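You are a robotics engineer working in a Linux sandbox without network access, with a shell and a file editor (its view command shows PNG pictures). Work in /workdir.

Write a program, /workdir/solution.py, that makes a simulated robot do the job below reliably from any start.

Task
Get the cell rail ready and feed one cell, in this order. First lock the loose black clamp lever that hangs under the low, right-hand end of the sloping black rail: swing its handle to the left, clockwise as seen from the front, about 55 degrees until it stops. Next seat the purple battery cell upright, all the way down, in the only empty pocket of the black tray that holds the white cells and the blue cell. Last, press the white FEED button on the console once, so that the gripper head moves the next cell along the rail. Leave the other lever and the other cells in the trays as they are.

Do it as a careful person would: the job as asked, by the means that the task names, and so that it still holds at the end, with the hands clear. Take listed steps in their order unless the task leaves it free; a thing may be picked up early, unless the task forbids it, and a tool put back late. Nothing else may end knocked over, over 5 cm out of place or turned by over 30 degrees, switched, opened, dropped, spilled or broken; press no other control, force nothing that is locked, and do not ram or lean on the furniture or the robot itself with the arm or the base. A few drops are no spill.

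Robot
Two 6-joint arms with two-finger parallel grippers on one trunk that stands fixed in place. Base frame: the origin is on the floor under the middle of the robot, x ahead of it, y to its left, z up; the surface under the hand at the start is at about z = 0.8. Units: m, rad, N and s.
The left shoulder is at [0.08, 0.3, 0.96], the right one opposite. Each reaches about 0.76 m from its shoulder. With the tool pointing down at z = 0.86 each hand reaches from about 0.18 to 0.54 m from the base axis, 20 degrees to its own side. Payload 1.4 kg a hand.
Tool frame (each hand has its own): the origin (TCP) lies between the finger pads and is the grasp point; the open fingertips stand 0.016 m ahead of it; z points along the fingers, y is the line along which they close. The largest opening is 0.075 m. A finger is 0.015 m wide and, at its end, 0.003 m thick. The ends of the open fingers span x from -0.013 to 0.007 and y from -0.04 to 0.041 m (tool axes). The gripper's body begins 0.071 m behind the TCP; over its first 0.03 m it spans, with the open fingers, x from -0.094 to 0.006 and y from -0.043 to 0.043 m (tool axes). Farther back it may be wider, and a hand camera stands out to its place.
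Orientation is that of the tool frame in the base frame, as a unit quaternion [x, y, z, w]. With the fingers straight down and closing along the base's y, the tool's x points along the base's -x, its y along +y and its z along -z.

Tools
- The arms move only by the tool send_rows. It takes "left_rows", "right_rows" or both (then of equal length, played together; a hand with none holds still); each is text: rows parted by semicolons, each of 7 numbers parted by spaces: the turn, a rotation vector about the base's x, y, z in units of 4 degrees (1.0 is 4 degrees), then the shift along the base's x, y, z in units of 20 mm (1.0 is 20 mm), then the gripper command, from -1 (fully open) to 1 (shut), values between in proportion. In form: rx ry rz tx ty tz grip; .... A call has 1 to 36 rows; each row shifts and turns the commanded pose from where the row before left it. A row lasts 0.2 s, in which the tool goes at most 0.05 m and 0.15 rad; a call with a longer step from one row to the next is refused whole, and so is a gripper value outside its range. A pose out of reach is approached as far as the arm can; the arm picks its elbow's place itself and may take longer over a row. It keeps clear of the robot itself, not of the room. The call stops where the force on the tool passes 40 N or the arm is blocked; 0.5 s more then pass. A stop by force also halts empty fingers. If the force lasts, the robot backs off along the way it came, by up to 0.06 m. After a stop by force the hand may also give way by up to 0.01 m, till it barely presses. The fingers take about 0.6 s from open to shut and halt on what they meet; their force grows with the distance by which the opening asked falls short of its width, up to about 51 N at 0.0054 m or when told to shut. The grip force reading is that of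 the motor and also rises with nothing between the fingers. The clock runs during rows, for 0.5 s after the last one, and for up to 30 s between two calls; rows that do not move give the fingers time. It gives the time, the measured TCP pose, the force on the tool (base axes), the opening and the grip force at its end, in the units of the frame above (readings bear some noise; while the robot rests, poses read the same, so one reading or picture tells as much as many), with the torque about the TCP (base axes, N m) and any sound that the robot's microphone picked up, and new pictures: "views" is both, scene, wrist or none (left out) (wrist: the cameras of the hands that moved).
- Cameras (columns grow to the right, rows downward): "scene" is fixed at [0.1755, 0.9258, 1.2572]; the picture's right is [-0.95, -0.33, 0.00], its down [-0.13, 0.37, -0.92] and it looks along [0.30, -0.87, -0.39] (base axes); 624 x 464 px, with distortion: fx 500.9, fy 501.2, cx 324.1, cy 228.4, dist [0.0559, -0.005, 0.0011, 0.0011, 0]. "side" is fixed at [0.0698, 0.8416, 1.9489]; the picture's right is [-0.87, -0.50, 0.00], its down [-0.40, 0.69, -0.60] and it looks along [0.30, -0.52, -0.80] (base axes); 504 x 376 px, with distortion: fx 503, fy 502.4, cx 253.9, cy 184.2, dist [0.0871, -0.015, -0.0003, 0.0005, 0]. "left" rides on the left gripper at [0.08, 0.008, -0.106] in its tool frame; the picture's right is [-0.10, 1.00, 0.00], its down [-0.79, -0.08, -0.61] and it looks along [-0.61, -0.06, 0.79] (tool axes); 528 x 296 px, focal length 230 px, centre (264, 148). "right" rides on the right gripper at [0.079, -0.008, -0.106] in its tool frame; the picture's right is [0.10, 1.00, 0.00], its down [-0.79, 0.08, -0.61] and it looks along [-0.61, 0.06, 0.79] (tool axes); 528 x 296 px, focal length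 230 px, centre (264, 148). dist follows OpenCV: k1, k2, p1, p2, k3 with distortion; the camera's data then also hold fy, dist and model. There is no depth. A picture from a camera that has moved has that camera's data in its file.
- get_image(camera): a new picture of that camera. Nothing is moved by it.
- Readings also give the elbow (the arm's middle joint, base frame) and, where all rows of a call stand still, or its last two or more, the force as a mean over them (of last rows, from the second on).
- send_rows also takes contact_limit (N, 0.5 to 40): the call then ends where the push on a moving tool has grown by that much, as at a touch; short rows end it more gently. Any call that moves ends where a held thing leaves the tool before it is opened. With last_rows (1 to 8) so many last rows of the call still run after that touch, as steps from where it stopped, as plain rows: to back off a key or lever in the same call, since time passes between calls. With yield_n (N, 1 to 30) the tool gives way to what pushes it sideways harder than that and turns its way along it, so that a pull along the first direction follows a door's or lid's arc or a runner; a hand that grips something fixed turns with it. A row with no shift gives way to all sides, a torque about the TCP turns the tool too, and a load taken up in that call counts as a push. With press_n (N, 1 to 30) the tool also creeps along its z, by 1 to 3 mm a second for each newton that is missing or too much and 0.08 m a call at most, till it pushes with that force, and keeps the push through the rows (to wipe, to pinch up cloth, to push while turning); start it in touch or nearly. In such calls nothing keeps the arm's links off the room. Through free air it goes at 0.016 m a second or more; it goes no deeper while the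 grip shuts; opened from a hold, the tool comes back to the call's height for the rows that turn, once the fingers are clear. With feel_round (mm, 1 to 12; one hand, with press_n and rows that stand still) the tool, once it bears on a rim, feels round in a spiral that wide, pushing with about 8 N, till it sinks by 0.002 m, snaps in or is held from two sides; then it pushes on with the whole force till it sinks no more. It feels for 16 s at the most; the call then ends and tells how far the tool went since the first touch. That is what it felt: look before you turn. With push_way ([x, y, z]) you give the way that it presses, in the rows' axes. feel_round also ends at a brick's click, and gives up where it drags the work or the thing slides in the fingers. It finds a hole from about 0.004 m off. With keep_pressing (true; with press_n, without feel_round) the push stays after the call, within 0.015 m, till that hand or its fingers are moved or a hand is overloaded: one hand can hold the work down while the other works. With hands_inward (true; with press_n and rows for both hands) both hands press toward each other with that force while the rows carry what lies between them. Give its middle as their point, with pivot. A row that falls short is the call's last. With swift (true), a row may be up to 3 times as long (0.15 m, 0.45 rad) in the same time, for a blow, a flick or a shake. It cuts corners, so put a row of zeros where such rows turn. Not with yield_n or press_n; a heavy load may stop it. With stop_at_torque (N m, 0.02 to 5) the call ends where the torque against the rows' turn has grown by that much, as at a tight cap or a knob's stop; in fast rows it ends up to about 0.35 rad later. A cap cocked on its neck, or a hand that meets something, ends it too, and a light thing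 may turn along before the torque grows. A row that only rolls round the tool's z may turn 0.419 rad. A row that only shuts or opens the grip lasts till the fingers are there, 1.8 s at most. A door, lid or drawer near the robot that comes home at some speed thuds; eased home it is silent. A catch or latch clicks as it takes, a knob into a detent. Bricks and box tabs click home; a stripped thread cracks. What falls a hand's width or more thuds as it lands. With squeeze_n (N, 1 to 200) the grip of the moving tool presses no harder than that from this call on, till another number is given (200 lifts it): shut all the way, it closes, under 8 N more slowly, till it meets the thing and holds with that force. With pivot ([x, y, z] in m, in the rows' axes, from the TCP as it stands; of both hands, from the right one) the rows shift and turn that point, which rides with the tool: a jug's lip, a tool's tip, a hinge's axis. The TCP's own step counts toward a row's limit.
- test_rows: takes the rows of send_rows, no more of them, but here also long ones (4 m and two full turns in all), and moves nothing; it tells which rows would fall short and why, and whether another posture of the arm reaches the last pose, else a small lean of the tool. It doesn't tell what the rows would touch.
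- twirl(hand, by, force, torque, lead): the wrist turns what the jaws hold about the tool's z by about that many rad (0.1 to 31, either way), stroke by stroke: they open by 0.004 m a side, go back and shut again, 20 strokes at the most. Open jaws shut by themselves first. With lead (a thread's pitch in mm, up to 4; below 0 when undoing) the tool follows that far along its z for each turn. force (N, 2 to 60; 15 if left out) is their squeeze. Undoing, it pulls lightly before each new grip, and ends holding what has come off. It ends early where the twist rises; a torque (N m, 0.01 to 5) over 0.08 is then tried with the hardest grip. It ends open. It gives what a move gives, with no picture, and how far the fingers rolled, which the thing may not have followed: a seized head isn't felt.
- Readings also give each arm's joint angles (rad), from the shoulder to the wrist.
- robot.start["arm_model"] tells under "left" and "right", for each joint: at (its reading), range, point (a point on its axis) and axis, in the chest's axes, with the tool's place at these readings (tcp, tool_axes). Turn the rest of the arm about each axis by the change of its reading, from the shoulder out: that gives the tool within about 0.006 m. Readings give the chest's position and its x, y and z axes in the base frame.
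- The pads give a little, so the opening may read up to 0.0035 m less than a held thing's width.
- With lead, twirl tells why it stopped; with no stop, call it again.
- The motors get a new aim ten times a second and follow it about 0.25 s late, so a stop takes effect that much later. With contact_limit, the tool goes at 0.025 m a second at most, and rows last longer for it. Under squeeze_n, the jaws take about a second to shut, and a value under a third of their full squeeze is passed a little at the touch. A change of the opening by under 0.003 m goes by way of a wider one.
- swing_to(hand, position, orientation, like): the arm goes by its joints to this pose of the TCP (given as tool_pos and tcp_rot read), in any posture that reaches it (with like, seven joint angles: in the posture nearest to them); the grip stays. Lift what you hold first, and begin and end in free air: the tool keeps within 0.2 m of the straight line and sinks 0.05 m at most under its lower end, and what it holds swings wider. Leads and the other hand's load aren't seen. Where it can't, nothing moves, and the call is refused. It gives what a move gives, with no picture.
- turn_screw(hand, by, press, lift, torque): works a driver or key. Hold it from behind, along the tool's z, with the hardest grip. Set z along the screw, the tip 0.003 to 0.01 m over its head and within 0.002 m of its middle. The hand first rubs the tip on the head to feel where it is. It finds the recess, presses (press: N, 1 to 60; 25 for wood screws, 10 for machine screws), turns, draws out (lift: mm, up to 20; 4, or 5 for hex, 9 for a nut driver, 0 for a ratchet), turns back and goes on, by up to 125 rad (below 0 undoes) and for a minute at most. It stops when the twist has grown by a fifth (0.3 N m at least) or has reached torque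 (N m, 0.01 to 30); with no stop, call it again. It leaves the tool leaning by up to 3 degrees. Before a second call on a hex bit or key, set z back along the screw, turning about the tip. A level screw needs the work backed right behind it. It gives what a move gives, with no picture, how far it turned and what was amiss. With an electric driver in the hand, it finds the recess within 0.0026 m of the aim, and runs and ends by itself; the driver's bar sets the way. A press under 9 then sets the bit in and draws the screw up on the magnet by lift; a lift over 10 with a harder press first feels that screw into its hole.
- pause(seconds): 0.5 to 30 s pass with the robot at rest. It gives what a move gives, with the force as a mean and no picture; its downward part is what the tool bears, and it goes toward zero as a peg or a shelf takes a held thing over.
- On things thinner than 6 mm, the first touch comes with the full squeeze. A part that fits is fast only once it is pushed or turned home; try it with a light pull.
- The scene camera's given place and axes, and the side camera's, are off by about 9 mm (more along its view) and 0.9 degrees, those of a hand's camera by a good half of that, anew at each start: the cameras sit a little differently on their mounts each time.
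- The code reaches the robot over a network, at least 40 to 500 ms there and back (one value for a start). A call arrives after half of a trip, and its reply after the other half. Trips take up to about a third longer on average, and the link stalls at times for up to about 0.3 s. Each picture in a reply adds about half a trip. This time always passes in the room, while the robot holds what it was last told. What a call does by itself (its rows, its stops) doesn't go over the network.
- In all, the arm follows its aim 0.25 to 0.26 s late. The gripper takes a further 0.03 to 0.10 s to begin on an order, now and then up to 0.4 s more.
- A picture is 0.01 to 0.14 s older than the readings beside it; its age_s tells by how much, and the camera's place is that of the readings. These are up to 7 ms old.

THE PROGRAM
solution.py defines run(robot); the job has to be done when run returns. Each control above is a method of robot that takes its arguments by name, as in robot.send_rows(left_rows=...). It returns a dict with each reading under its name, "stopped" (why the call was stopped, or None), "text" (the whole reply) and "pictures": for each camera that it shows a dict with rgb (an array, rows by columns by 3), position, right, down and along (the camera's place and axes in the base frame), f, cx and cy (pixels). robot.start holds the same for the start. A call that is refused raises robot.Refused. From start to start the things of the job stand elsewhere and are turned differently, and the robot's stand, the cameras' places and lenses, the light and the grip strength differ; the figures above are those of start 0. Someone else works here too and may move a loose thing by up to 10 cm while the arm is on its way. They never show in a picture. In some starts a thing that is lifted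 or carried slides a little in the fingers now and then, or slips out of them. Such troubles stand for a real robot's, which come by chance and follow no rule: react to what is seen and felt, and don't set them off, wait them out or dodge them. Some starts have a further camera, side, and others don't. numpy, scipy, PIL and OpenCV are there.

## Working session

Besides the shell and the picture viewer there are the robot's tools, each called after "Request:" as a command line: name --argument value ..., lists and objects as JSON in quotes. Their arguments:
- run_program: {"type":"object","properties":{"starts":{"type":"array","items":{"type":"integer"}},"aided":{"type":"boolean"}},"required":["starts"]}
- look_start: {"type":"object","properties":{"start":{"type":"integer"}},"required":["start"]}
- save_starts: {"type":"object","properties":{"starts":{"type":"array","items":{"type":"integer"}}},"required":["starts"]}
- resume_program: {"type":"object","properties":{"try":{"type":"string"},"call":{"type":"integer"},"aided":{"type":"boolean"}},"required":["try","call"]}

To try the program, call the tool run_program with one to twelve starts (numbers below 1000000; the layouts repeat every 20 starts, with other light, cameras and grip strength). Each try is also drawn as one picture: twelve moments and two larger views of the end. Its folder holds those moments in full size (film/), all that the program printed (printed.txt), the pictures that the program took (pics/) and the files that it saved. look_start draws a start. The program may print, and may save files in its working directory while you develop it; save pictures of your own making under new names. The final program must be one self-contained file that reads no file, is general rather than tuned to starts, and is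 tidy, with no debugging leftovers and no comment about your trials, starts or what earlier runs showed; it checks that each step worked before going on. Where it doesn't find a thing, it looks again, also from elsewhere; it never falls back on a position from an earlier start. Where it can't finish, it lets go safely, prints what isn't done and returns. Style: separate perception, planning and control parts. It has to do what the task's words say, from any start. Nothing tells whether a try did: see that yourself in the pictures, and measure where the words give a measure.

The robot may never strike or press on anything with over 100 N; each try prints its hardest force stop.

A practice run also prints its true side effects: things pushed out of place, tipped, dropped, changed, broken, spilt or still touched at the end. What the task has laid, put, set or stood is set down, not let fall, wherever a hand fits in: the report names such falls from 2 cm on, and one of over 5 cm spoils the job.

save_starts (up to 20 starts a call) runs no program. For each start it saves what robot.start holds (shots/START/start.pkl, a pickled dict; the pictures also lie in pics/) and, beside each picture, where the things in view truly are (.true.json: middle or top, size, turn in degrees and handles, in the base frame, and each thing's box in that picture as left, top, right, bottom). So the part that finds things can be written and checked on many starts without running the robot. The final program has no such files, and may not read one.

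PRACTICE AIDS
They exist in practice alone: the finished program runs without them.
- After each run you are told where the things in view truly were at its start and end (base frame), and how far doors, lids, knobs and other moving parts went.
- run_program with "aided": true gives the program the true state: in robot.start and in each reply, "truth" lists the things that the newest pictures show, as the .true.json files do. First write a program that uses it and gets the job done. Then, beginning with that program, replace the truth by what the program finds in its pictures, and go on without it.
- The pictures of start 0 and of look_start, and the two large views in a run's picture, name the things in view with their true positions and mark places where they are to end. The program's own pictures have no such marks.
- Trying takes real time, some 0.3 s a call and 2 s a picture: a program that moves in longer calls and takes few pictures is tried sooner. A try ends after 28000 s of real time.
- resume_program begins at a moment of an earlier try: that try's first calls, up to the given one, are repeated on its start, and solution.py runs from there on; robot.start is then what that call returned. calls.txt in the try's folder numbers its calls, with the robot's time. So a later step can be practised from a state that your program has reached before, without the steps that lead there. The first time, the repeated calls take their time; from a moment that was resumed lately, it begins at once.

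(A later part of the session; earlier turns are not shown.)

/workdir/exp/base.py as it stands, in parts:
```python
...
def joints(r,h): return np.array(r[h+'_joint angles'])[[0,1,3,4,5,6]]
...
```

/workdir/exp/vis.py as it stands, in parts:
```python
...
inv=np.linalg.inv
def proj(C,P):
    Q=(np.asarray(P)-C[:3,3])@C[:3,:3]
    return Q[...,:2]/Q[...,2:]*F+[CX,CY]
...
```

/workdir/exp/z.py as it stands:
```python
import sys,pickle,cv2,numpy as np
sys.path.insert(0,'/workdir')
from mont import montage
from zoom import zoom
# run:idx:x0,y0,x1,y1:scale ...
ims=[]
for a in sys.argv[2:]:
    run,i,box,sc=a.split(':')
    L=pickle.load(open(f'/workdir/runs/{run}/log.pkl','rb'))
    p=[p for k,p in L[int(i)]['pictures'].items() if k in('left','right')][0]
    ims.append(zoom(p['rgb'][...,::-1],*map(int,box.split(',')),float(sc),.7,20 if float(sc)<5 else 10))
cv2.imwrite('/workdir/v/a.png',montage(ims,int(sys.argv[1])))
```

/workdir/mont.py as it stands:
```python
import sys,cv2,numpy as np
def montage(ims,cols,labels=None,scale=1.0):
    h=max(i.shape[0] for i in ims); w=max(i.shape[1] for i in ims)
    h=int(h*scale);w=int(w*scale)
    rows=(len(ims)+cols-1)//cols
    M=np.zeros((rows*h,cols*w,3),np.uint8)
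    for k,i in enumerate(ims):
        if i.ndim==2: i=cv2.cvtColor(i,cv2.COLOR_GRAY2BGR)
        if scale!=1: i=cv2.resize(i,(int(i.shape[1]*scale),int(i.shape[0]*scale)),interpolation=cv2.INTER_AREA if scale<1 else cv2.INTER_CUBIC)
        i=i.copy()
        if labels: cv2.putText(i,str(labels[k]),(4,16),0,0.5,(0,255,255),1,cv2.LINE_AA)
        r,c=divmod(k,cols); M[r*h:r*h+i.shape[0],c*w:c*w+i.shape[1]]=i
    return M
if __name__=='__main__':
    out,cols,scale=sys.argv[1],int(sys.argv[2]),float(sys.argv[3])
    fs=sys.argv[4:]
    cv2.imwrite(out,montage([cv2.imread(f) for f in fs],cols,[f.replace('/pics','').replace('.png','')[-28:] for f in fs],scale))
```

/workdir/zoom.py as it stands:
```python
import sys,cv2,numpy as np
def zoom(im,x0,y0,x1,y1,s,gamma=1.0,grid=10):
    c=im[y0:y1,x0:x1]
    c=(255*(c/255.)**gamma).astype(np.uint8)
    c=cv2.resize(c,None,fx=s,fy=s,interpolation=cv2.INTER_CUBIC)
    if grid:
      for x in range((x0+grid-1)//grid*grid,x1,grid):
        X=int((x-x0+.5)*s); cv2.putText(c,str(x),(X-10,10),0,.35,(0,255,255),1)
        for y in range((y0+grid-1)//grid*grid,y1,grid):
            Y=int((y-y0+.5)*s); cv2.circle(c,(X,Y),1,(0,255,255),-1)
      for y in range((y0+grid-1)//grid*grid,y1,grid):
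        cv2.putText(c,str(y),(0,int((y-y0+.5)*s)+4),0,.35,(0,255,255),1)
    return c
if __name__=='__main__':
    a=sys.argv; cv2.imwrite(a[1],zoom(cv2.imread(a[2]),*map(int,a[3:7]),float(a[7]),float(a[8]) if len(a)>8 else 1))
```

View /workdir/v/a.png

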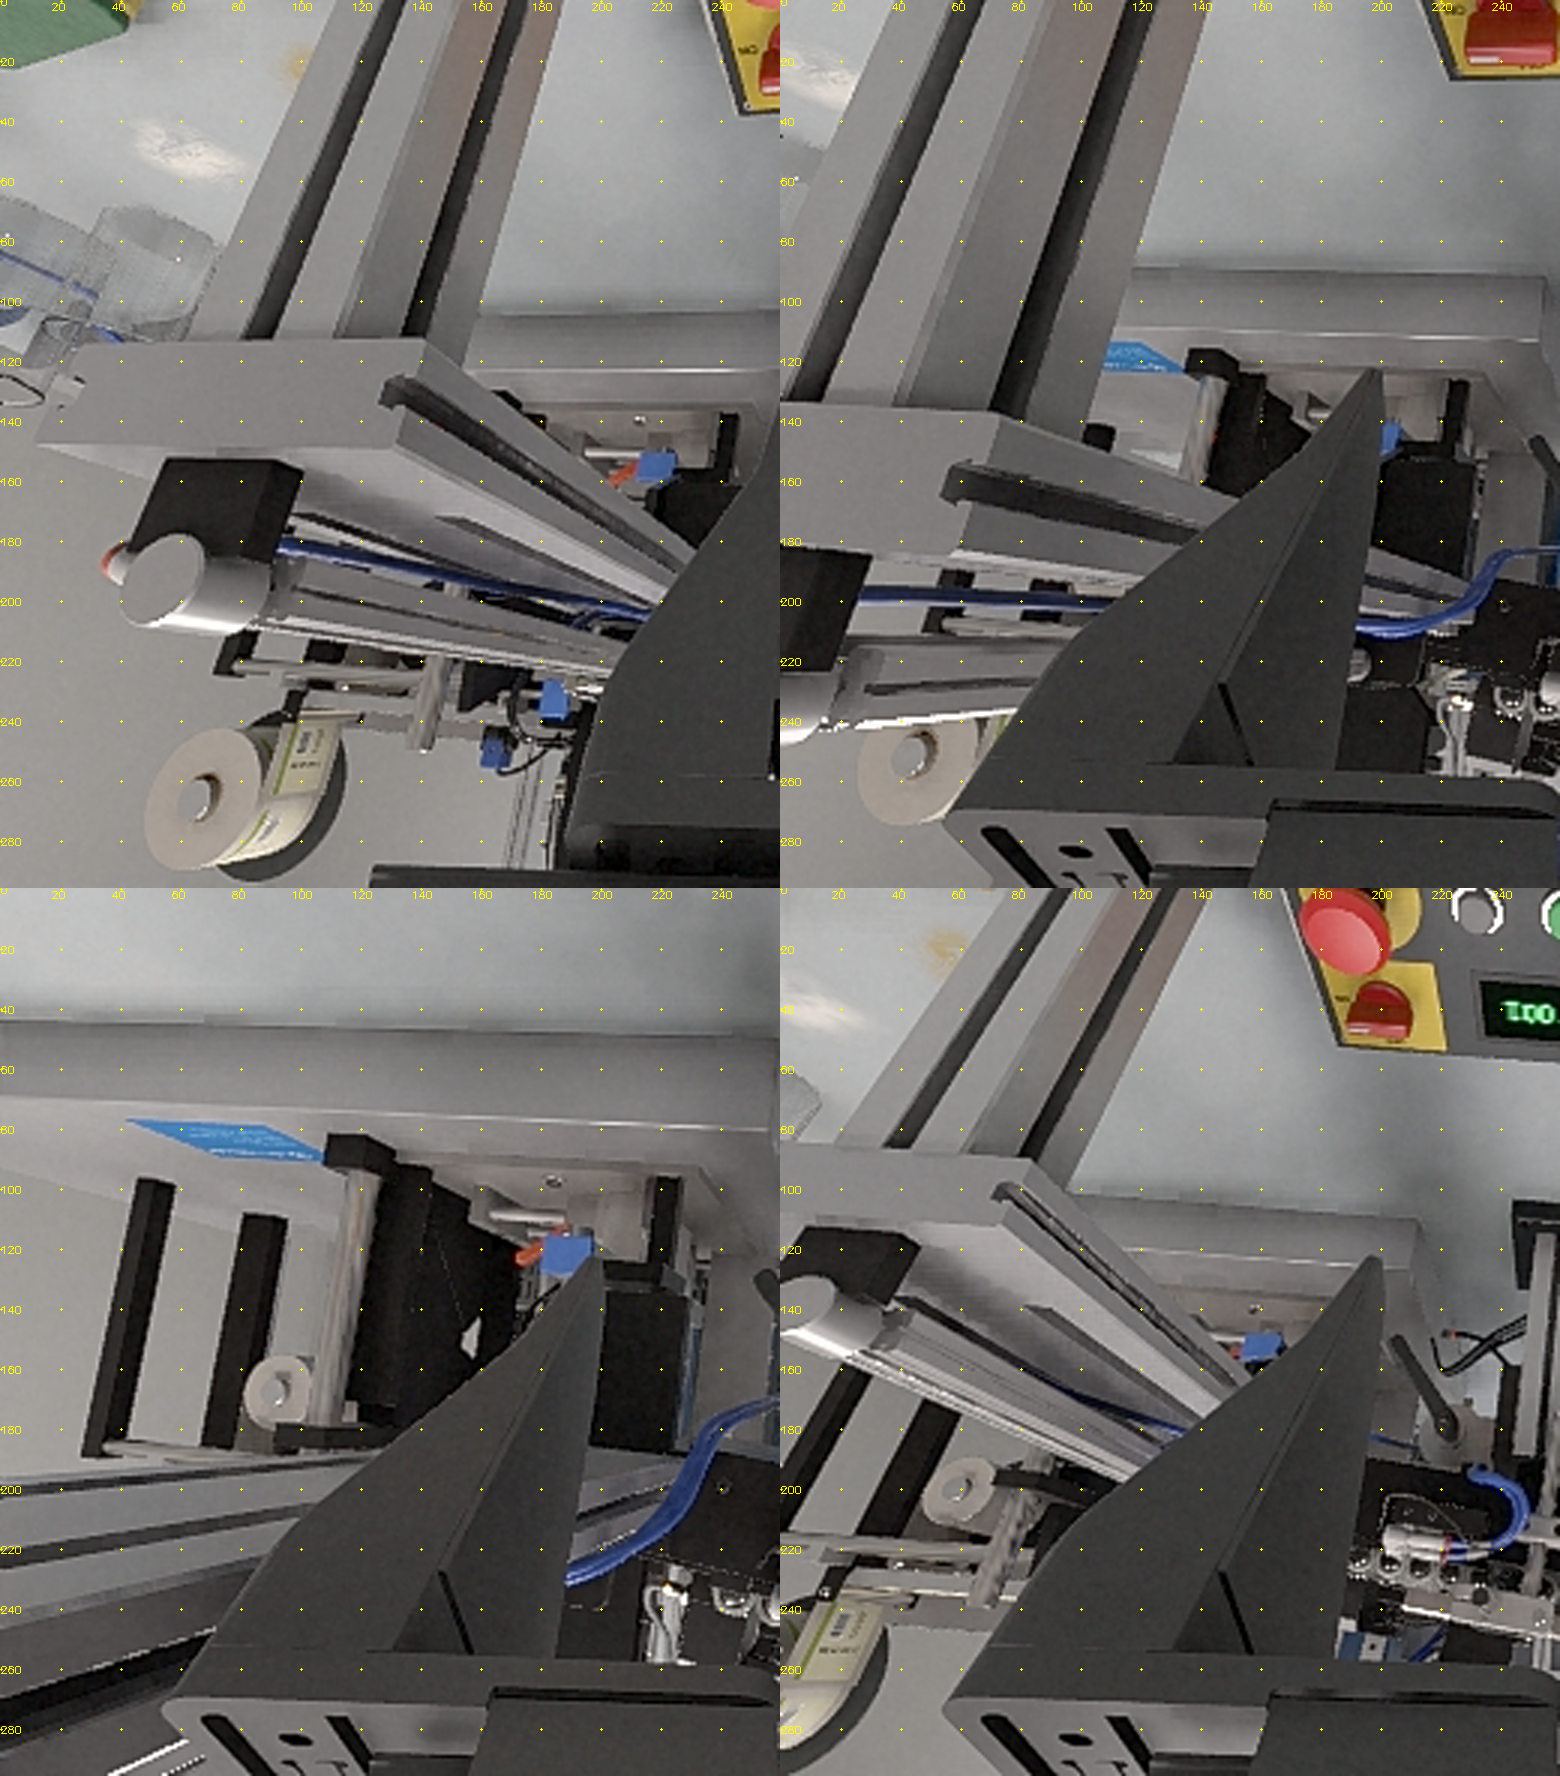

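```bash
cd /workdir && cat > exp/tri.py <<'E'
from trk import *
VS=pickle.load(open('/workdir/exp/vs.pkl','rb'))
def view(run,i): return [v for v in VS if v['run']==run and v['i']==i][0]
def tri(obs,name=''):
    s=least_squares(lambda p:np.concatenate([proj(view(r,i)['C'],p)-uv for r,i,uv in obs]),[.25,-.2,.2]);print(name,s.x.round(4),s.fun.round(1));return s.x
if __name__=='__main__':
    a='005_start9';b='005_start13';c='005_start3'
    tri([(a,32,(140,112)),(a,26,(73,137)),(a,9,(83,90))],'plate bottom')
    tri([(a,32,(132,148)),(a,26,(61.5,185)),(a,9,(73,112))],'plate top')
    tri([(a,32,(53,193)),(a,9,(8,138))],'cyl')
    tri([(a,9,(206,151)),(b,27,(220.5,121.5)),(c,28,(237.5,94))],'lever tip centre')
    tri([(a,9,(223,179)),(b,27,(248.5,162)),(c,28,(274.5,147.5))],'hub')
    tri([(a,9,(240.5,199)),(b,27,(281,175.5)),(c,28,(316,165))],'pillar top -y')
    tri([(b,27,(281,128)),(c,28,(320,101.5))],'block bottom +y')
    tri([(b,27,(271.5,128)),(c,28,(307,101.5))],'block bottom -y')
    for r,i in((a,9),(a,26),(a,32),(b,26),(b,27),(b,28),(b,29),(b,31),(c,28)):
        v=view(r,i);print(r,i,v['C'][:3,3],(v['C']@inv(v['M']))[:3,3],(v['o']['ok']&(abs(v['o']['r'])<.7)).sum(),v['o']['v'].sum())
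E
python3 exp/tri.py; python3 exp/z.py 1 005_start13:26:150,120,528,296:4 005_start13:29:150,100,528,296:4 005_start13:13:150,120,528,250:4
```

```text
plate bottom [-0.0269 -0.2674  0.2314] [ 0.8  0.4 -0.5 -0.5 -0.3  0.2]
plate top [-0.0275 -0.2647  0.2556] [ 1.   0.8 -1.2 -0.9  0.5  0.6]
cyl [-0.0301 -0.3028  0.2835] [ 1.2  0.6 -1.4 -1.1]
lever tip centre [ 0.3074 -0.2387  0.1335] [ 0.8  0.8 -1.  -3.3  0.3  2.2]
hub [ 0.3289 -0.1911  0.1925] [ 1.2  0.9 -0.1 -2.8 -0.7  1.8]
pillar top -y [ 0.366  -0.1334  0.2159] [ 7.7 -3.4 -1.6 -0.7 -3.2  2.6]
block bottom +y [ 0.5546 -0.1     0.0954] [ 0.1  0.  -0.1 -0. ]
block bottom -y [ 0.5312 -0.1301  0.1013] [-0.5 -0.1  0.4  0.1]
005_start9 9 [-0.1926 -0.1028  0.3553] [-0.0758 -0.1033  0.3004] 206 222
005_start9 26 [-0.126  -0.1544  0.2604] [-0.0026 -0.1719  0.2269] 134 138
005_start9 32 [-0.1364 -0.1676  0.2966] [-0.0175 -0.1907  0.2521] 134 144
005_start13 26 [-0.1281 -0.1901  0.2686] [ 0.004  -0.1697  0.2199] 157 177
005_start13 27 [-0.0402 -0.2053  0.2089] [ 0.0995 -0.191   0.1857] 104 112
005_start13 28 [ 0.0375 -0.2058  0.1802] [ 0.1789 -0.1909  0.1808] 35 35
005_start13 29 [ 0.0591 -0.1859  0.1656] [ 0.1994 -0.1669  0.1793] 27 29
005_start13 31 [ 0.08   -0.2247  0.1435] [ 0.2211 -0.2148  0.1585] 39 40
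005_start3 28 [ 0.0393 -0.1919  0.1701] [ 0.1708 -0.1966  0.1754] 29 31
```

View /workdir/v/a.png

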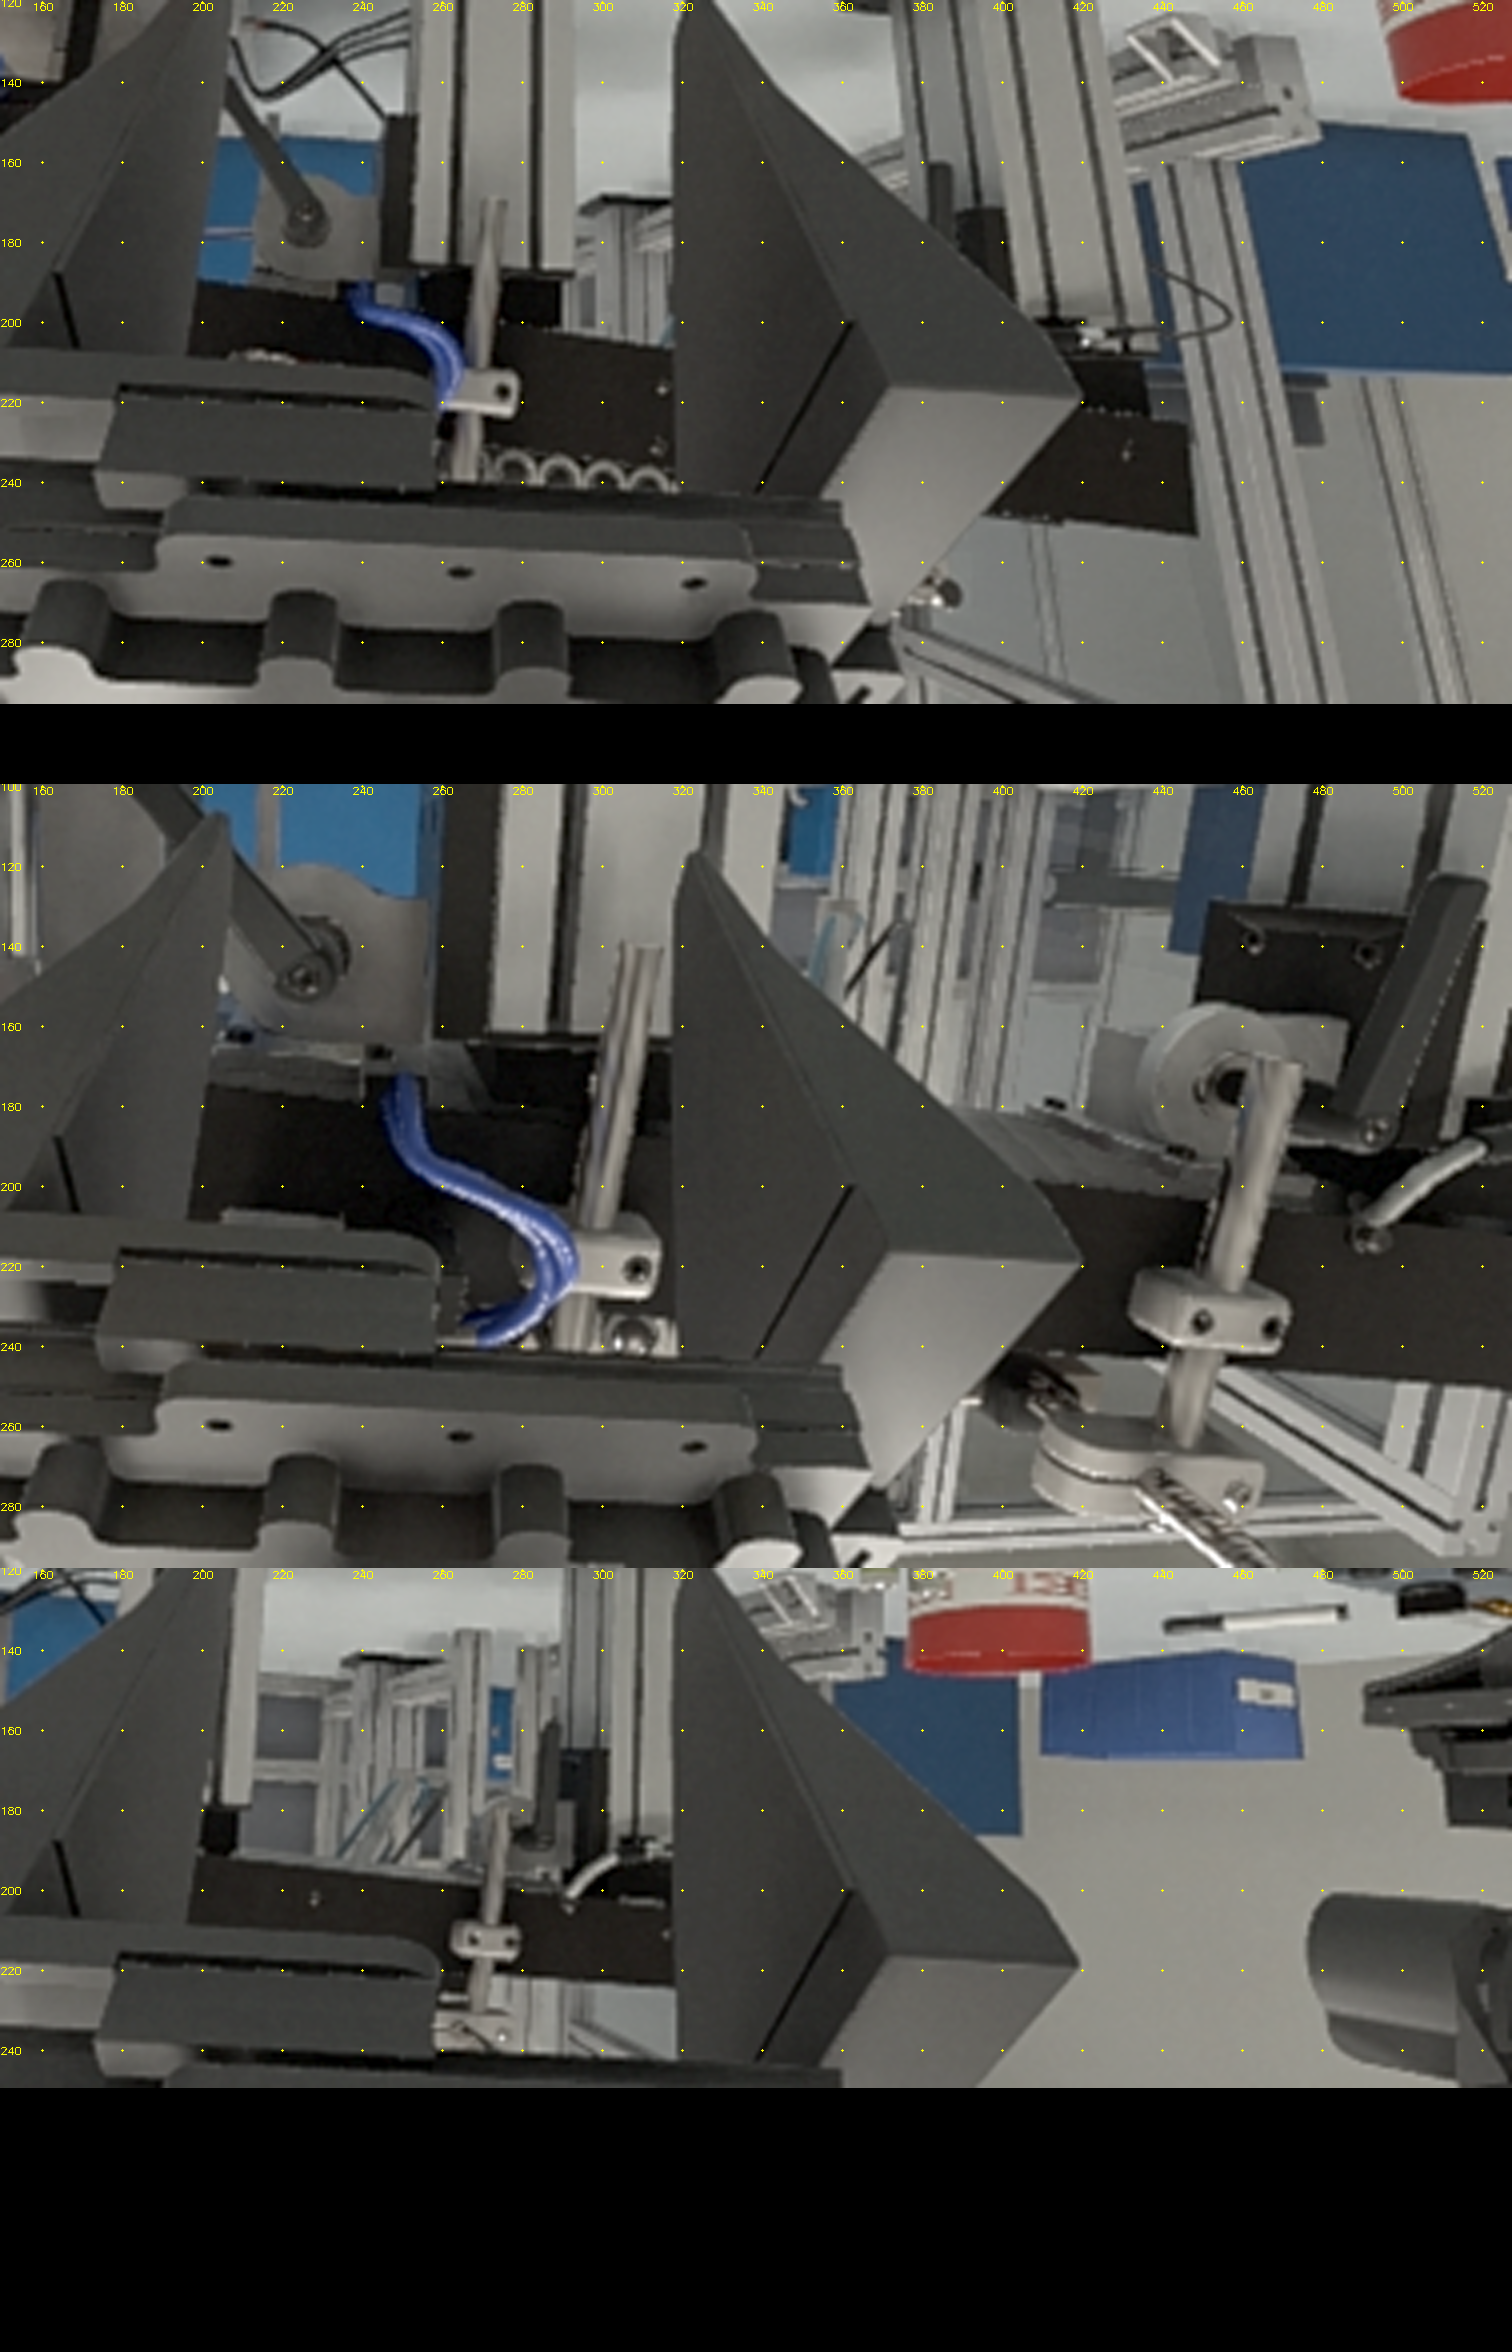

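```bash
mkdir -p /workdir/src && cd /workdir && cat > src/a_geometry.py <<'E'
"""Lock the rail's clamp lever, seat the purple cell in the black tray, then press FEED once.

Places are given in the bench frame: its origin lies on the table under the FEED button, x points
from the console's front to the rail, y to the left and z up. The hand camera finds that frame and
keeps track of it, which also makes up for the errors of the arm's own readings.

Parts: geometry, shapes, perception, planning, control, and the job that ties them together.
"""
from dataclasses import dataclass, replace
from itertools import product

import cv2
import numpy as np
from numpy.linalg import inv, norm, solve
from scipy.spatial.transform import Rotation


class Trouble(Exception):
    """A step cannot be finished."""


# ======================================================================================
# Geometry
# ======================================================================================

X, Y, Z = np.eye(3)


def unit(v):
    return v / np.maximum(norm(v, axis=-1, keepdims=True), 1e-12)


def rotation(vector):
    return Rotation.from_rotvec(vector).as_matrix()


def turn_of(matrix):
    return Rotation.from_matrix(matrix).as_rotvec()


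def frame(place=(0, 0, 0), axes=np.eye(3)):
    pose = np.eye(4)
    pose[:3, :3], pose[:3, 3] = axes, place
    return pose


def motion(step):
    """The pose for a shift followed by a rotation vector."""
    return frame(step[:3], rotation(step[3:6]))


def flat(x, y, yaw):
    return frame((x, y, 0), rotation(Z * yaw))


def shifted(pose, by):
    return frame(pose[:3, 3] + by, pose[:3, :3])


def nudged(pose, step):
    """The pose shifted, and turned about its own origin, along the outer axes."""
    return frame(pose[:3, 3] + step[:3], rotation(step[3:]) @ pose[:3, :3])


def gap(start, end):
    """The step by which `nudged` turns one pose into the other."""
    return np.r_[end[:3, 3] - start[:3, 3], turn_of(end[:3, :3] @ start[:3, :3].T)]


def carry(pose, points):
    return points @ pose[:3, :3].T + pose[:3, 3]


def tool_pose(place, yaw=0.0, pitch=0.0, roll=0.0):
    """A tool pose from angles in degrees: fingers down at pitch 0, level along the yaw at 90."""
    yaw, pitch, roll = np.radians([yaw, pitch, roll])
    down = np.diag([-1.0, 1.0, -1.0])
    return frame(place, rotation(Z * yaw) @ rotation(-Y * pitch) @ down @ rotation(Z * roll))


def bearing(v):
    return np.degrees(np.arctan2(v[1], v[0]))


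def slopes(function, at):
    """A function's value and its numerical Jacobian."""
    value = function(at)
    return value, np.array([(function(at + 1e-6 * e) - value) / 1e-6 for e in np.eye(len(at))]).T


class Linkage:
    """Kinematics of one arm in the base frame."""

    JOINTS = [0, 1, 3, 4, 5, 6]

    def __init__(self, start, side):
        model = start["arm_model"][side]
        chest = frame(start["chest position"], np.array(start["chest axes"]).T)
        self.side = side
        self.home = np.array(model["at"])[self.JOINTS]
        self.low, self.high = np.array(model["range"])[self.JOINTS].T
        self.points = carry(chest, np.array(model["point"])[self.JOINTS])
        self.axes = unit(np.array(model["axis"])[self.JOINTS] @ chest[:3, :3].T)
        self.tool = chest @ frame(model["tcp"], rotation(turn_of(np.array(model["tool_axes"]).T)))

    def read(self, reply):
        """The tool pose and the joint angles in a reply."""
        axes = Rotation.from_quat(reply[self.side + "_tcp_rot"]).as_matrix()
        angles = np.array(reply[self.side + "_joint angles"])[self.JOINTS]
        return frame(reply[self.side + "_tool_pos"], axes), angles

    def forward(self, angles):
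        """The tool pose, its Jacobian and the places of the joints."""
        pose, axes, points = np.eye(4), np.empty((6, 3)), np.empty((6, 3))
        for i, turn in enumerate(rotation(self.axes * (angles - self.home)[:, None])):
            axes[i], points[i] = pose[:3, :3] @ self.axes[i], carry(pose, self.points[i])
            pose = pose @ frame(self.points[i] - turn @ self.points[i], turn)
        pose = pose @ self.tool
        return pose, np.vstack([np.cross(axes, pose[:3, 3] - points).T, axes.T]), points

    def inverse(self, pose, seed):
        """Joint angles for a tool pose, and whether they reach it."""
        angles, weight = seed.copy(), np.array([1, 1, 1, 0.2, 0.2, 0.2])
        for _ in range(30):
            now, jacobian, _ = self.forward(angles)
            error, jacobian = gap(now, pose) * weight, jacobian * weight[:, None]
            if norm(error) < 2e-5:
                break
            step = solve(jacobian.T @ jacobian + 1e-5 * np.eye(6), jacobian.T @ error)
            angles = np.clip(angles + step * min(1, 0.4 / abs(step).max()), self.low, self.high)
        return angles, norm(error) < 3e-4
E
cat > src/b_shapes.py <<'E'
# ======================================================================================
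# Shapes
#
# An outline is an array of point pairs. Each pair is a sample on an edge and a point just
# beyond it along that edge; the darker side is on the right for one who looks along the edge.
# ======================================================================================

CELL_RADIUS, CELL_LENGTH, CAP_RADIUS = 0.0105, 0.070, 0.0078
TRAY_HALF, TRAY_TOP, TRAY_FLOOR, POCKET_RADIUS = np.array([0.041, 0.079]), 0.026, 0.003, 0.012
POCKETS = np.array([(x, y, 0) for x in (-0.019, 0.019) for y in (-0.057, -0.019, 0.019, 0.057)])
BUTTON_TOP, BUTTON_PITCH, BUTTON_RADIUS = 0.0617, 0.040, 0.0085
LEVER_PIVOT = np.array([0.279, -0.192, 0.197])
LEVER_LOOSE, LEVER_LOCKED = -39.0, 16.0     # degrees from straight down, toward the left

# Corners of a finger: tool x, distance outward from its pad, tool z.
FINGER = np.array([(5.9, 0.36, 15.6), (6.4, 2.74, 14.8), (6.75, 7.35, -12.2), (7.2, 20.6, -45.1),
                   (-5.9, -0.2, 13.8), (-38.7, 1.27, -24.1), (7, 25, -60), (-20, 30, -72),
                   (-90, 0, -70), (0, 0, -72)]) / 1000


def line(start, end, count):
    start, end = np.array(start, float), np.array(end, float)
    points = start + (np.arange(count)[:, None] + 0.5) / count * (end - start)
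    return np.stack([points, points + 1e-4 * unit(end - start)], 1)


def arc(centre, radius, start, end, count):
    """A level arc: brighter inside if it runs counter-clockwise as seen from above."""
    angles = np.linspace(start, end, count)[:, None] + [0, 0.01 * np.sign(end - start)]
    return centre + radius * np.stack([np.cos(angles), np.sin(angles), 0 * angles], -1)


def dark_plate(x0, x1, y0, y1, z, counts):
    """The front, left, back and right edges of a dark level rectangle."""
    corners = [(x0, y0, z), (x0, y1, z), (x1, y1, z), (x1, y0, z), (x0, y0, z)]
    return [line(a, b, count) for a, b, count in zip(corners, corners[1:], counts)]


def finger_corners(side, opening):
    return (FINGER + Y * opening / 2) * [1, side, 1]


def finger_outline(opening):
    parts = []
    for side in (-1, 1):
        corners = finger_corners(side, opening)
        for a, b, count in ((0, 1, 3), (1, 2, 11), (2, 3, 11), (4, 0, 5), (5, 4, 12)):
            parts.append(line(*corners[[a, b][::side]], count)[1:-1])
    return np.vstack(parts)


def machine_outline(eye):
    """Edges of the console and of the rail's two pillars as seen from a place."""
    front, left, back, right = dark_plate(-0.035, 0.0872, -0.2469, 0.0249, 0.0527, (24, 12, 24, 12))
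    parts = [front, left, back[:18], right[6:]]
    parts += dark_plate(0.0374, 0.071, -0.1628, 0.0069, 0.0544, (16, 5, 16, 5))
    parts.append(arc((0, -0.2128, 0.0541), 0.0268, 0.5 * np.pi, 1.4 * np.pi, 9))
    parts.append(line((0.079, -0.1853, 0.0527), (0.034, -0.1853, 0.0527), 5))
    parts.append(line((-0.0337, -0.351, 0), (-0.0337, -0.291, 0), 6))
    for y in -BUTTON_PITCH * np.arange(4):
        away = np.arctan2(y - eye[1], -eye[0])
        parts.append(arc((0, y, BUTTON_TOP + 0.0004), BUTTON_RADIUS, away - 1, away + 1, 5))
    foot, face, step = 0.2854, 0.3075, 0.017
    for y, height in ((-0.102, 0.21), (0.218, 0.15)):
        y0, y1 = y - 0.0616, y + 0.0616
        z0, z1 = step * (eye[1] > y0), step * (eye[1] < y1)
        parts += [line((foot, y0, 0), (foot, y1, 0), 12),
                  line((foot + 0.03, y0, z0), (foot, y0, z0), 3),
                  line((foot, y1, z1), (foot + 0.03, y1, z1), 3),
                  line((face, y + 0.014, step), (face, y - 0.014, step), 4)]
        for slot in (y - 0.02, y + 0.02):
            parts += [line((face, slot + 0.0036, 0.02), (face, slot + 0.0036, height), 9),
                      line((face, slot - 0.0036, height), (face, slot - 0.0036, 0.02), 9)]
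    return np.vstack(parts)
E
cat > src/c_photo.py <<'E'
# ======================================================================================
# Perception
# ======================================================================================

def sample(image, pixels, how=cv2.INTER_LINEAR):
    pixels = np.clip(pixels, -99, 9999).astype(np.float32)
    grid = pixels.reshape(len(pixels), -1, 2)
    return cv2.remap(image, grid[..., 0], grid[..., 1], how,
                     borderMode=cv2.BORDER_REPLICATE).reshape(pixels.shape[:-1])


class Photo:
    """A hand camera's picture, with its colour cast taken out. Points are in camera axes."""

    def __init__(self, picture):
        rgb = np.asarray(picture["rgb"], np.float32)
        grey = rgb.mean(2)
        low, high = np.percentile(grey, [65, 92])
        white = np.median(rgb[(grey >= low) & (grey <= high)], 0)
        rgb = rgb * (170 / np.maximum(white, 1)).astype(np.float32)
        self.focal, self.centre = picture["f"], np.array([picture["cx"], picture["cy"]]) - 0.5
        self.light = (rgb.max(2) + rgb.mean(2)) / 2
        self.purple = np.maximum((rgb[..., 0] + rgb[..., 2]) / 2 - rgb[..., 1], -4)
        self.red, self.green, self.blue = cv2.split(cv2.GaussianBlur(rgb, (0, 0), 1.0) + 6)
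        self.covered = np.zeros(grey.shape, np.uint8)
        self.pose = np.eye(4)

    @property
    def eye(self):
        return self.pose[:3, 3]

    def project(self, points):
        return points[..., :2] / np.maximum(points[..., 2:], 1e-3) * self.focal + self.centre

    def spot(self, pixel, height):
        """The place at a given height that a pixel shows, in the frame of `pose`."""
        ray = self.pose[:3, :3] @ np.r_[(pixel - self.centre) / self.focal, 1]
        return self.eye + ray * (height - self.eye[2]) / min(ray[2], -1e-3)

    def cover(self, points):
        """Leave out the part of the picture behind a convex body."""
        hull = cv2.convexHull(np.clip(self.project(points), -3000, 3000).round().astype(np.int32))
        cv2.fillConvexPoly(self.covered, hull, 1)
        cv2.polylines(self.covered, [hull], True, 1, 6)

    def shows(self, pixels, margin=3):
        rows, columns = self.covered.shape
        inside = ((pixels > margin) & (pixels < [columns - 1 - margin, rows - 1 - margin])).all(-1)
        return inside & (sample(self.covered, pixels, cv2.INTER_NEAREST) == 0)

    def trace(self, outline):
        """An outline's pixels and their normals toward the brighter side."""
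        pixels = self.project(outline)
        along = unit(pixels[..., 1, :] - pixels[..., 0, :])
        return pixels[..., 0, :], along[..., ::-1] * [1, -1]

    def match(self, image, outlines):
        """How well each of several placings of an outline lies on edges of the image."""
        smooth = np.log(cv2.GaussianBlur(image, (0, 0), 1.5) + 20)
        across, down = cv2.Sobel(smooth, -1, 1, 0) / 8, cv2.Sobel(smooth, -1, 0, 1) / 8
        scale = np.hypot(across, down) + 0.04
        pixels, normals = self.trace(outlines)
        rise = (sample(across / scale, pixels) * normals[..., 0]
                + sample(down / scale, pixels) * normals[..., 1])
        return (np.maximum(rise, 0) ** 2 * self.shows(pixels)).sum(-1)

    def blobs(self, mask, least):
        """The pixel lists of a mask's patches, largest first."""
        count, labels, stats, _ = cv2.connectedComponentsWithStats(
            (mask & (self.covered == 0)).astype(np.uint8))
        order = sorted(range(1, count), key=lambda i: -stats[i, cv2.CC_STAT_AREA])
        return [np.argwhere(labels == i)[:, ::-1] for i in order[:25]
                if stats[i, cv2.CC_STAT_AREA] >= least]


def snap(image, pixels, normals, reach):
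    """The steepest rise near each pixel along its normal, and whether there is one."""
    steps = np.arange(-reach - 1, reach + 1.01, 0.5)
    rays = pixels[:, None] + steps[:, None] * normals[:, None]
    beside = (normals[:, ::-1] * [1, -1])[:, None]
    profile = sum(sample(image, rays + k * beside, cv2.INTER_CUBIC) for k in (-1, 0, 1)) / 3
    rise, steps = profile[:, 2:] - profile[:, :-2], steps[1:-1]
    best = np.argmax((rise * (1 - 0.3 * (steps / reach) ** 2))[:, 1:-1], 1) + 1
    before, peak, after = (rise[np.arange(len(best)), best + k] for k in (-1, 0, 1))
    shift = np.clip(0.5 * (before - after) / np.minimum(before - 2 * peak + after, -1e-6), -1, 1)
    glare = 0.11        # bright areas bleed into dark ones by about this many pixels
    found = pixels + (steps[best] + 0.5 * shift + glare)[:, None] * normals
    return found, (peak > 4) & (peak >= before) & (peak >= after)


@dataclass
class Fit:
    values: np.ndarray
    covariance: np.ndarray
    shown: int
    hits: int

    @property
    def share(self):
        return self.hits / max(self.shown, 1)


def fit_outline(photo, image, outline_at, covariance, start=None, reaches=(4, 3, 2, 2), noise=0.5):
    """Fit parameters, expected at zero with a covariance, so that their outline lies on edges."""
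    prior = information = inv(covariance)
    values = np.zeros(len(prior)) if start is None else np.array(start, float)
    for reach in reaches:
        pixels, normals = photo.trace(outline_at(values))
        found, good = snap(image, pixels, normals, reach)
        shown = photo.shows(pixels)
        good &= shown

        def misses(trial):
            return ((photo.project(outline_at(trial)[good, 0]) - found[good]) * normals[good]).sum(1)

        for _ in range(3):
            miss, jacobian = slopes(misses, values)
            weighted = jacobian.T / (1 + (miss / (0.6 * noise * reach)) ** 2) ** 2 / noise ** 2
            information = weighted @ jacobian + prior
            values = values - solve(information, weighted @ miss + prior @ values)
    return Fit(values, inv(information), shown.sum(), (abs(misses(values)) < 1.4 * noise).sum())


def camera_pose(picture):
    axes = np.array([picture["right"], picture["down"], picture["along"]]).T
    return frame(picture["position"], rotation(turn_of(axes)))


def find_mount(picture, stated, opening):
    """The camera's true pose on the tool, from where the open fingers are in its picture."""
    photo, outline = Photo(picture), carry(inv(stated), finger_outline(opening))
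    across, along = np.arange(-0.012, 0.0121, 0.0015), np.arange(-0.021, 0.0211, 0.003)
    shifts = np.array(list(product(across, across, along)))
    best = shifts[photo.match(photo.light, outline - shifts[:, None, None]).argmax()]
    fit = fit_outline(photo, photo.light, lambda step: carry(inv(motion(step)), outline),
                      np.diag([0.003, 0.003, 0.006, 0.006, 0.006, 0.006]) ** 2, np.r_[best, 0, 0, 0])
    return stated @ motion(fit.values) if fit.share > 0.6 else None


def find_buttons(photo, table):
    """Rough poses of the bench frame, from rows of a blue, a yellow and a green button."""
    red, green, blue = photo.red, photo.green, photo.blue
    masks = ((blue > 1.35 * red) & (blue > 1.15 * green) & (blue > 80),
             (red > 1.4 * blue) & (green > 1.25 * blue) & (red > green) & (red > 100),
             (green > 1.25 * red) & (green > 1.15 * blue) & (green > 80))
    places = [[photo.spot(blob.mean(0), table + BUTTON_TOP) for blob in photo.blobs(mask, 12)]
              for mask in masks]
    rows = []
    for first, middle, last in product(*places):
        stretch = abs(np.log(norm(first - last) / (2 * BUTTON_PITCH) + 1e-9))
        bend = norm(first + last - 2 * middle) / BUTTON_PITCH
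        if stretch < 0.3 and bend < 0.25:
            left = unit(first - last)
            origin = middle + 2 * BUTTON_PITCH * left - BUTTON_TOP * Z
            rows.append((stretch + bend, frame(origin, np.array([np.cross(left, Z), left, Z]).T)))
    return [pose for _, pose in sorted(rows, key=lambda row: row[0])[:3]]


class Tracker:
    """A Kalman filter that turns one arm's readings into true poses in the bench frame.

    Its state holds corrections of the base's pose, of the joints' zeros and scales, and of the
    tool's pose on the wrist. Each picture of the machine improves them.
    """

    SPREAD = np.r_[0.04, 0.04, 0.02, 0.01, 0.01, 0.12, [0.01] * 3, [0.03] * 3, [0.004] * 6,
                   [0.001] * 3, [0.005] * 3]
    PLAY = 0.002        # rad of backlash in each joint

    def __init__(self, linkage, start):
        self.linkage, self.side = linkage, linkage.side
        self.stated_mount = inv(linkage.read(start)[0]) @ camera_pose(start["pictures"][self.side])
        self.mount = None
        self.base, self.found = np.eye(4), False
        self.state, self.covariance = np.zeros(24), np.diag(self.SPREAD ** 2)
        self.calibrate(start)

    def calibrate(self, reply):
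        if self.mount is None:
            self.mount = find_mount(reply["pictures"][self.side], self.stated_mount,
                                    reply[self.side + "_width"])
        return self.mount is not None

    def true_pose(self, read, angles, state=None):
        state = self.state if state is None else state
        bent = angles + state[6:12] + state[12:18] * (angles - self.linkage.home)
        bend = self.linkage.forward(bent)[0] @ inv(self.linkage.forward(angles)[0])
        return motion(state[:6]) @ self.base @ bend @ read @ motion(state[18:])

    def angles_for(self, pose, seed):
        """The joint readings at which the tool truly has a pose, and whether it gets there."""
        state, home = self.state, self.linkage.home
        aim = inv(motion(state[:6]) @ self.base) @ pose @ inv(motion(state[18:]))
        bent, reached = self.linkage.inverse(aim, seed)
        return home + (bent - home - state[6:12]) / (1 + state[12:18]), reached

    def to_bench(self, points):
        return carry(motion(self.state[:6]) @ self.base, points)

    def develop(self, reply):
        """A reply's photo at its expected pose, with the gripper left out."""
        photo = Photo(reply["pictures"][self.side])
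        to_camera = inv(self.mount)
        for side in (-1, 1):
            corners = carry(to_camera, finger_corners(side, reply[self.side + "_width"]))
            photo.cover(corners[[0, 1, 2, 4, 5]])
            photo.cover(corners[[2, 3, 5, 6, 7, 8, 9]])
        body = np.array(list(product((-0.094, 0.006), (-0.045, 0.045), (-0.062, -0.09))))
        photo.cover(carry(to_camera, body))
        photo.pose = self._camera(reply, self.state)
        return photo

    def _camera(self, reply, state):
        read = camera_pose(reply["pictures"][self.side]) @ inv(self.stated_mount)
        return self.true_pose(read, self.linkage.read(reply)[1], state) @ self.mount

    def search(self, reply, table):
        """Look for the console in a reply's picture; tells whether the bench frame is now known."""
        if self.calibrate(reply):
            for bench in find_buttons(self.develop(reply), table):
                self.base = inv(bench)
                if self.update(reply, self.develop(reply), least=70):
                    self.found = True
                    return True
                self.base = np.eye(4)
        return False

    def update(self, reply, photo, least=12):
        """Correct the photo's pose and the filter by the machine's edges, if enough are seen."""
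        expected = photo.pose
        _, effect = slopes(lambda s: gap(np.eye(4), inv(expected) @ self._camera(reply, s)), self.state)
        play = self.PLAY * effect[:, 6:12]
        spread = (effect @ self.covariance @ effect.T + play @ play.T
                  + np.diag([3e-4] * 3 + [7e-4] * 3) ** 2)
        outline = carry(inv(expected), machine_outline(photo.eye))
        start, reaches = np.zeros(6), (5, 3, 2, 2)
        if not self.found:
            reaches = (12, 9, 7, 5, 3, 2, 2)
        fit = fit_outline(photo, photo.light, lambda step: carry(inv(motion(step)), outline),
                          spread, start, reaches)
        self.fit=fit; self.spread=spread
        if fit.hits < least or fit.share < 0.45 or fit.values @ solve(spread, fit.values) > 50:
            return False
        gain = self.covariance @ effect.T @ inv(spread)
        self.state = self.state + gain @ fit.values
        self.covariance = self.covariance - gain @ (spread - fit.covariance) @ gain.T
        photo.pose = expected @ motion(fit.values)
        return True
E
cat > build.sh <<'E'
#!/bin/bash
# usage: build.sh out [extra...]
out=$1; shift
python3 - "$out" "$@" <<'P'
import sys,glob
parts=[open(f).read().strip('\n') for f in sorted(glob.glob('/workdir/src/*.py'))+sys.argv[2:]]
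open(sys.argv[1],'w').write('\n\n\n'.join(parts)+'\n')
P
E
chmod +x build.sh; ./build.sh exp/sol.py
cat > exp/t1.py <<'E'
from sol import *
import pickle,time
np.set_printoptions(precision=4,suppress=True,linewidth=200)
out={}
for run in('005_start9','005_start13','005_start18','005_start3'):
    L=pickle.load(open(f'/workdir/runs/{run}/log.pkl','rb'));h=L[1]['hand']
    t=Tracker(Linkage(L[0],h),L[0]);t0=time.time()
    print(run,t.search(L[2],.8),t.fit.hits,t.fit.shown,t.fit.values,time.time()-t0)
    for i in range(3,len(L)):
        if h not in L[i]['pictures']: continue
        p=t.develop(L[i]);e=p.pose@inv(t.mount);ok=t.update(L[i],p);g=gap(e,p.pose@inv(t.mount));f=t.fit
        out[run,i]=(p.pose,t.mount)
        if run in('005_start3',) or i>25 or not ok:print(' ',i,ok,f.hits,f.shown,(g[:3]*1e3).round(1),np.degrees(g[3:]).round(2),'%.1f'%(f.values@solve(t.spread,f.values)))
pickle.dump(out,open('/workdir/exp/poses.pkl','wb'))
E
python3 exp/t1.py
```

```text
005_start9 True 220 229 [ 0.0103 -0.0082 -0.0108 -0.0304 -0.0297 -0.0177] 0.06618642807006836
  26 True 131 135 [-0.3  1.2 -0.7] [0.05 0.1  0.11] 1.9
  27 True 47 49 [-0.2 -1.  -1.2] [-0.03  0.13 -0.13] 1.4
  28 True 31 33 [-0.  -1.3 -0.1] [ 0.03  0.   -0.15] 1.0
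  29 True 27 27 [ 0.1 -1.   0.2] [-0.01 -0.03 -0.11] 0.6
  30 True 31 31 [ 0.4  2.6 -0.4] [0.08 0.04 0.23] 3.0
  31 True 30 32 [ 0.3  1.4 -0.2] [0.05 0.02 0.11] 0.8
  32 True 134 136 [-0.1  1.  -0.4] [0.11 0.06 0.07] 1.4
005_start13 True 175 182 [-0.0073 -0.0039 -0.007  -0.0149  0.021   0.004 ] 0.06004595756530762
  26 True 160 169 [-0.4  0.3 -1. ] [ 0.07  0.2  -0.08] 1.8
  27 True 101 105 [-0.4  0.6 -1.2] [0.06 0.15 0.03] 0.9
  28 True 34 34 [-0.2  0.5 -1.2] [-0.01  0.14  0.04] 0.7
  29 True 28 28 [ 0.3 -2.2 -0. ] [-0.   -0.01 -0.24] 2.3
  30 True 25 25 [-0.2  3.6 -0.3] [0.09 0.07 0.35] 5.6
  31 True 32 32 [ 0.   1.2 -0. ] [0.03 0.   0.1 ] 0.6
  32 True 156 168 [-0.2 -1.8 -0.4] [-0.01  0.1  -0.3 ] 3.6
005_start18 True 186 201 [-0.0106  0.0126  0.0097  0.0446  0.0334 -0.0013] 0.0609738826751709
  26 True 127 131 [ 0.1  1.2 -1.1] [0.08 0.13 0.03] 2.6
  27 True 45 45 [ 0.2  1.2 -0.7] [0.08 0.08 0.11] 1.1
  28 True 29 32 [ 0.  -2.1 -0.1] [ 0.04 -0.01 -0.25] 2.7
  29 True 25 26 [ 0.2 -1.6  0.3] [-0.03 -0.06 -0.16] 1.3
  30 False 12 28 [0. 0. 0.] [0. 0. 0.] 0.1
  31 True 27 30 [ 0.3  2.9 -0. ] [0.02 0.01 0.28] 3.6
  32 True 143 148 [ 0.1  1.3 -0.3] [0.09 0.04 0.14] 1.7
005_start3 True 177 190 [-0.0104 -0.0148 -0.017  -0.0547  0.0306  0.0032] 0.06713485717773438
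  3 True 189 203 [-0.9 -0.2  1.1] [-0.33 -0.04 -0.  ] 1.6
  4 True 185 192 [-0.2  0.7 -0.1] [ 0.05 -0.05  0.05] 0.7
  5 True 177 187 [ 0.7 -0.  -0.3] [ 0.02 -0.04 -0.07] 0.6
  6 True 181 191 [-0.   1.4 -0.3] [0.07 0.01 0.21] 2.3
  7 True 178 187 [-0.3  1.3 -0.1] [0.08 0.01 0.18] 2.0
  8 True 175 192 [ 0.1 -0.9 -0.1] [-0.02 -0.01 -0.13] 0.9
  9 True 191 200 [ 0.1 -0.3  0.3] [-0.08 -0.01 -0.05] 0.5
  10 True 185 198 [-0.1 -0.5 -0. ] [-0.01 -0.   -0.08] 0.4
  11 True 210 225 [ 0.1 -0.   1.4] [-0.04 -0.04 -0.11] 1.2
  12 True 199 230 [0.3 0.2 0.3] [-0.13  0.03  0.08] 1.1
  13 True 224 230 [-0.4  0.8  0. ] [-0.03  0.08  0.21] 1.8
  14 True 176 194 [-0.6 -0.2  0. ] [-0.08 -0.04 -0.08] 1.1
  15 True 230 241 [ 0.  -0.9 -0.5] [ 0.16  0.11 -0.  ] 2.6
  16 True 156 173 [-0.3  0.8 -0.7] [-0.14  0.1   0.17] 2.0
  17 True 195 199 [-0.1  0.1  0. ] [ 0.06  0.06 -0.03] 0.3
  18 True 130 139 [ 0.1 -0.8 -0.7] [-0.08  0.03 -0.05] 1.1
  19 True 131 136 [ 0.2 -0.9 -0.8] [-0.09  0.05 -0.04] 1.3
  20 True 124 129 [ 0.2 -0.6 -0.3] [-0.05  0.03 -0.01] 0.5
  21 True 195 202 [ 0.1 -0.   0.1] [-0.04 -0.01  0.07] 0.4
  22 True 177 179 [-1.1  1.5  0.1] [-0.04 -0.01  0.35] 4.8
  23 True 138 139 [-0.7  1.1 -0.2] [-0.05  0.04  0.25] 2.3
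  24 True 115 118 [-0.6  0.7 -0.5] [-0.05  0.04  0.17] 1.2
  26 True 147 156 [-0.6  1.  -0.4] [0.04 0.14 0.12] 1.8
  27 True 55 56 [ 0.   1.3 -0.9] [0.06 0.11 0.13] 1.3
  28 True 28 28 [-0.1 -1.8 -0. ] [-0.02 -0.   -0.18] 1.4
  29 True 25 25 [ 0.1 -1.4  0.2] [-0.02 -0.04 -0.15] 1.0
  30 True 24 25 [ 0.   3.9 -0.7] [0.09 0.1  0.39] 7.0
  31 True 29 32 [ 0.1  2.2 -0.3] [0.04 0.04 0.21] 2.1
  32 True 150 160 [ 0.   1.1 -0.2] [0.09 0.07 0.07] 1.6
```

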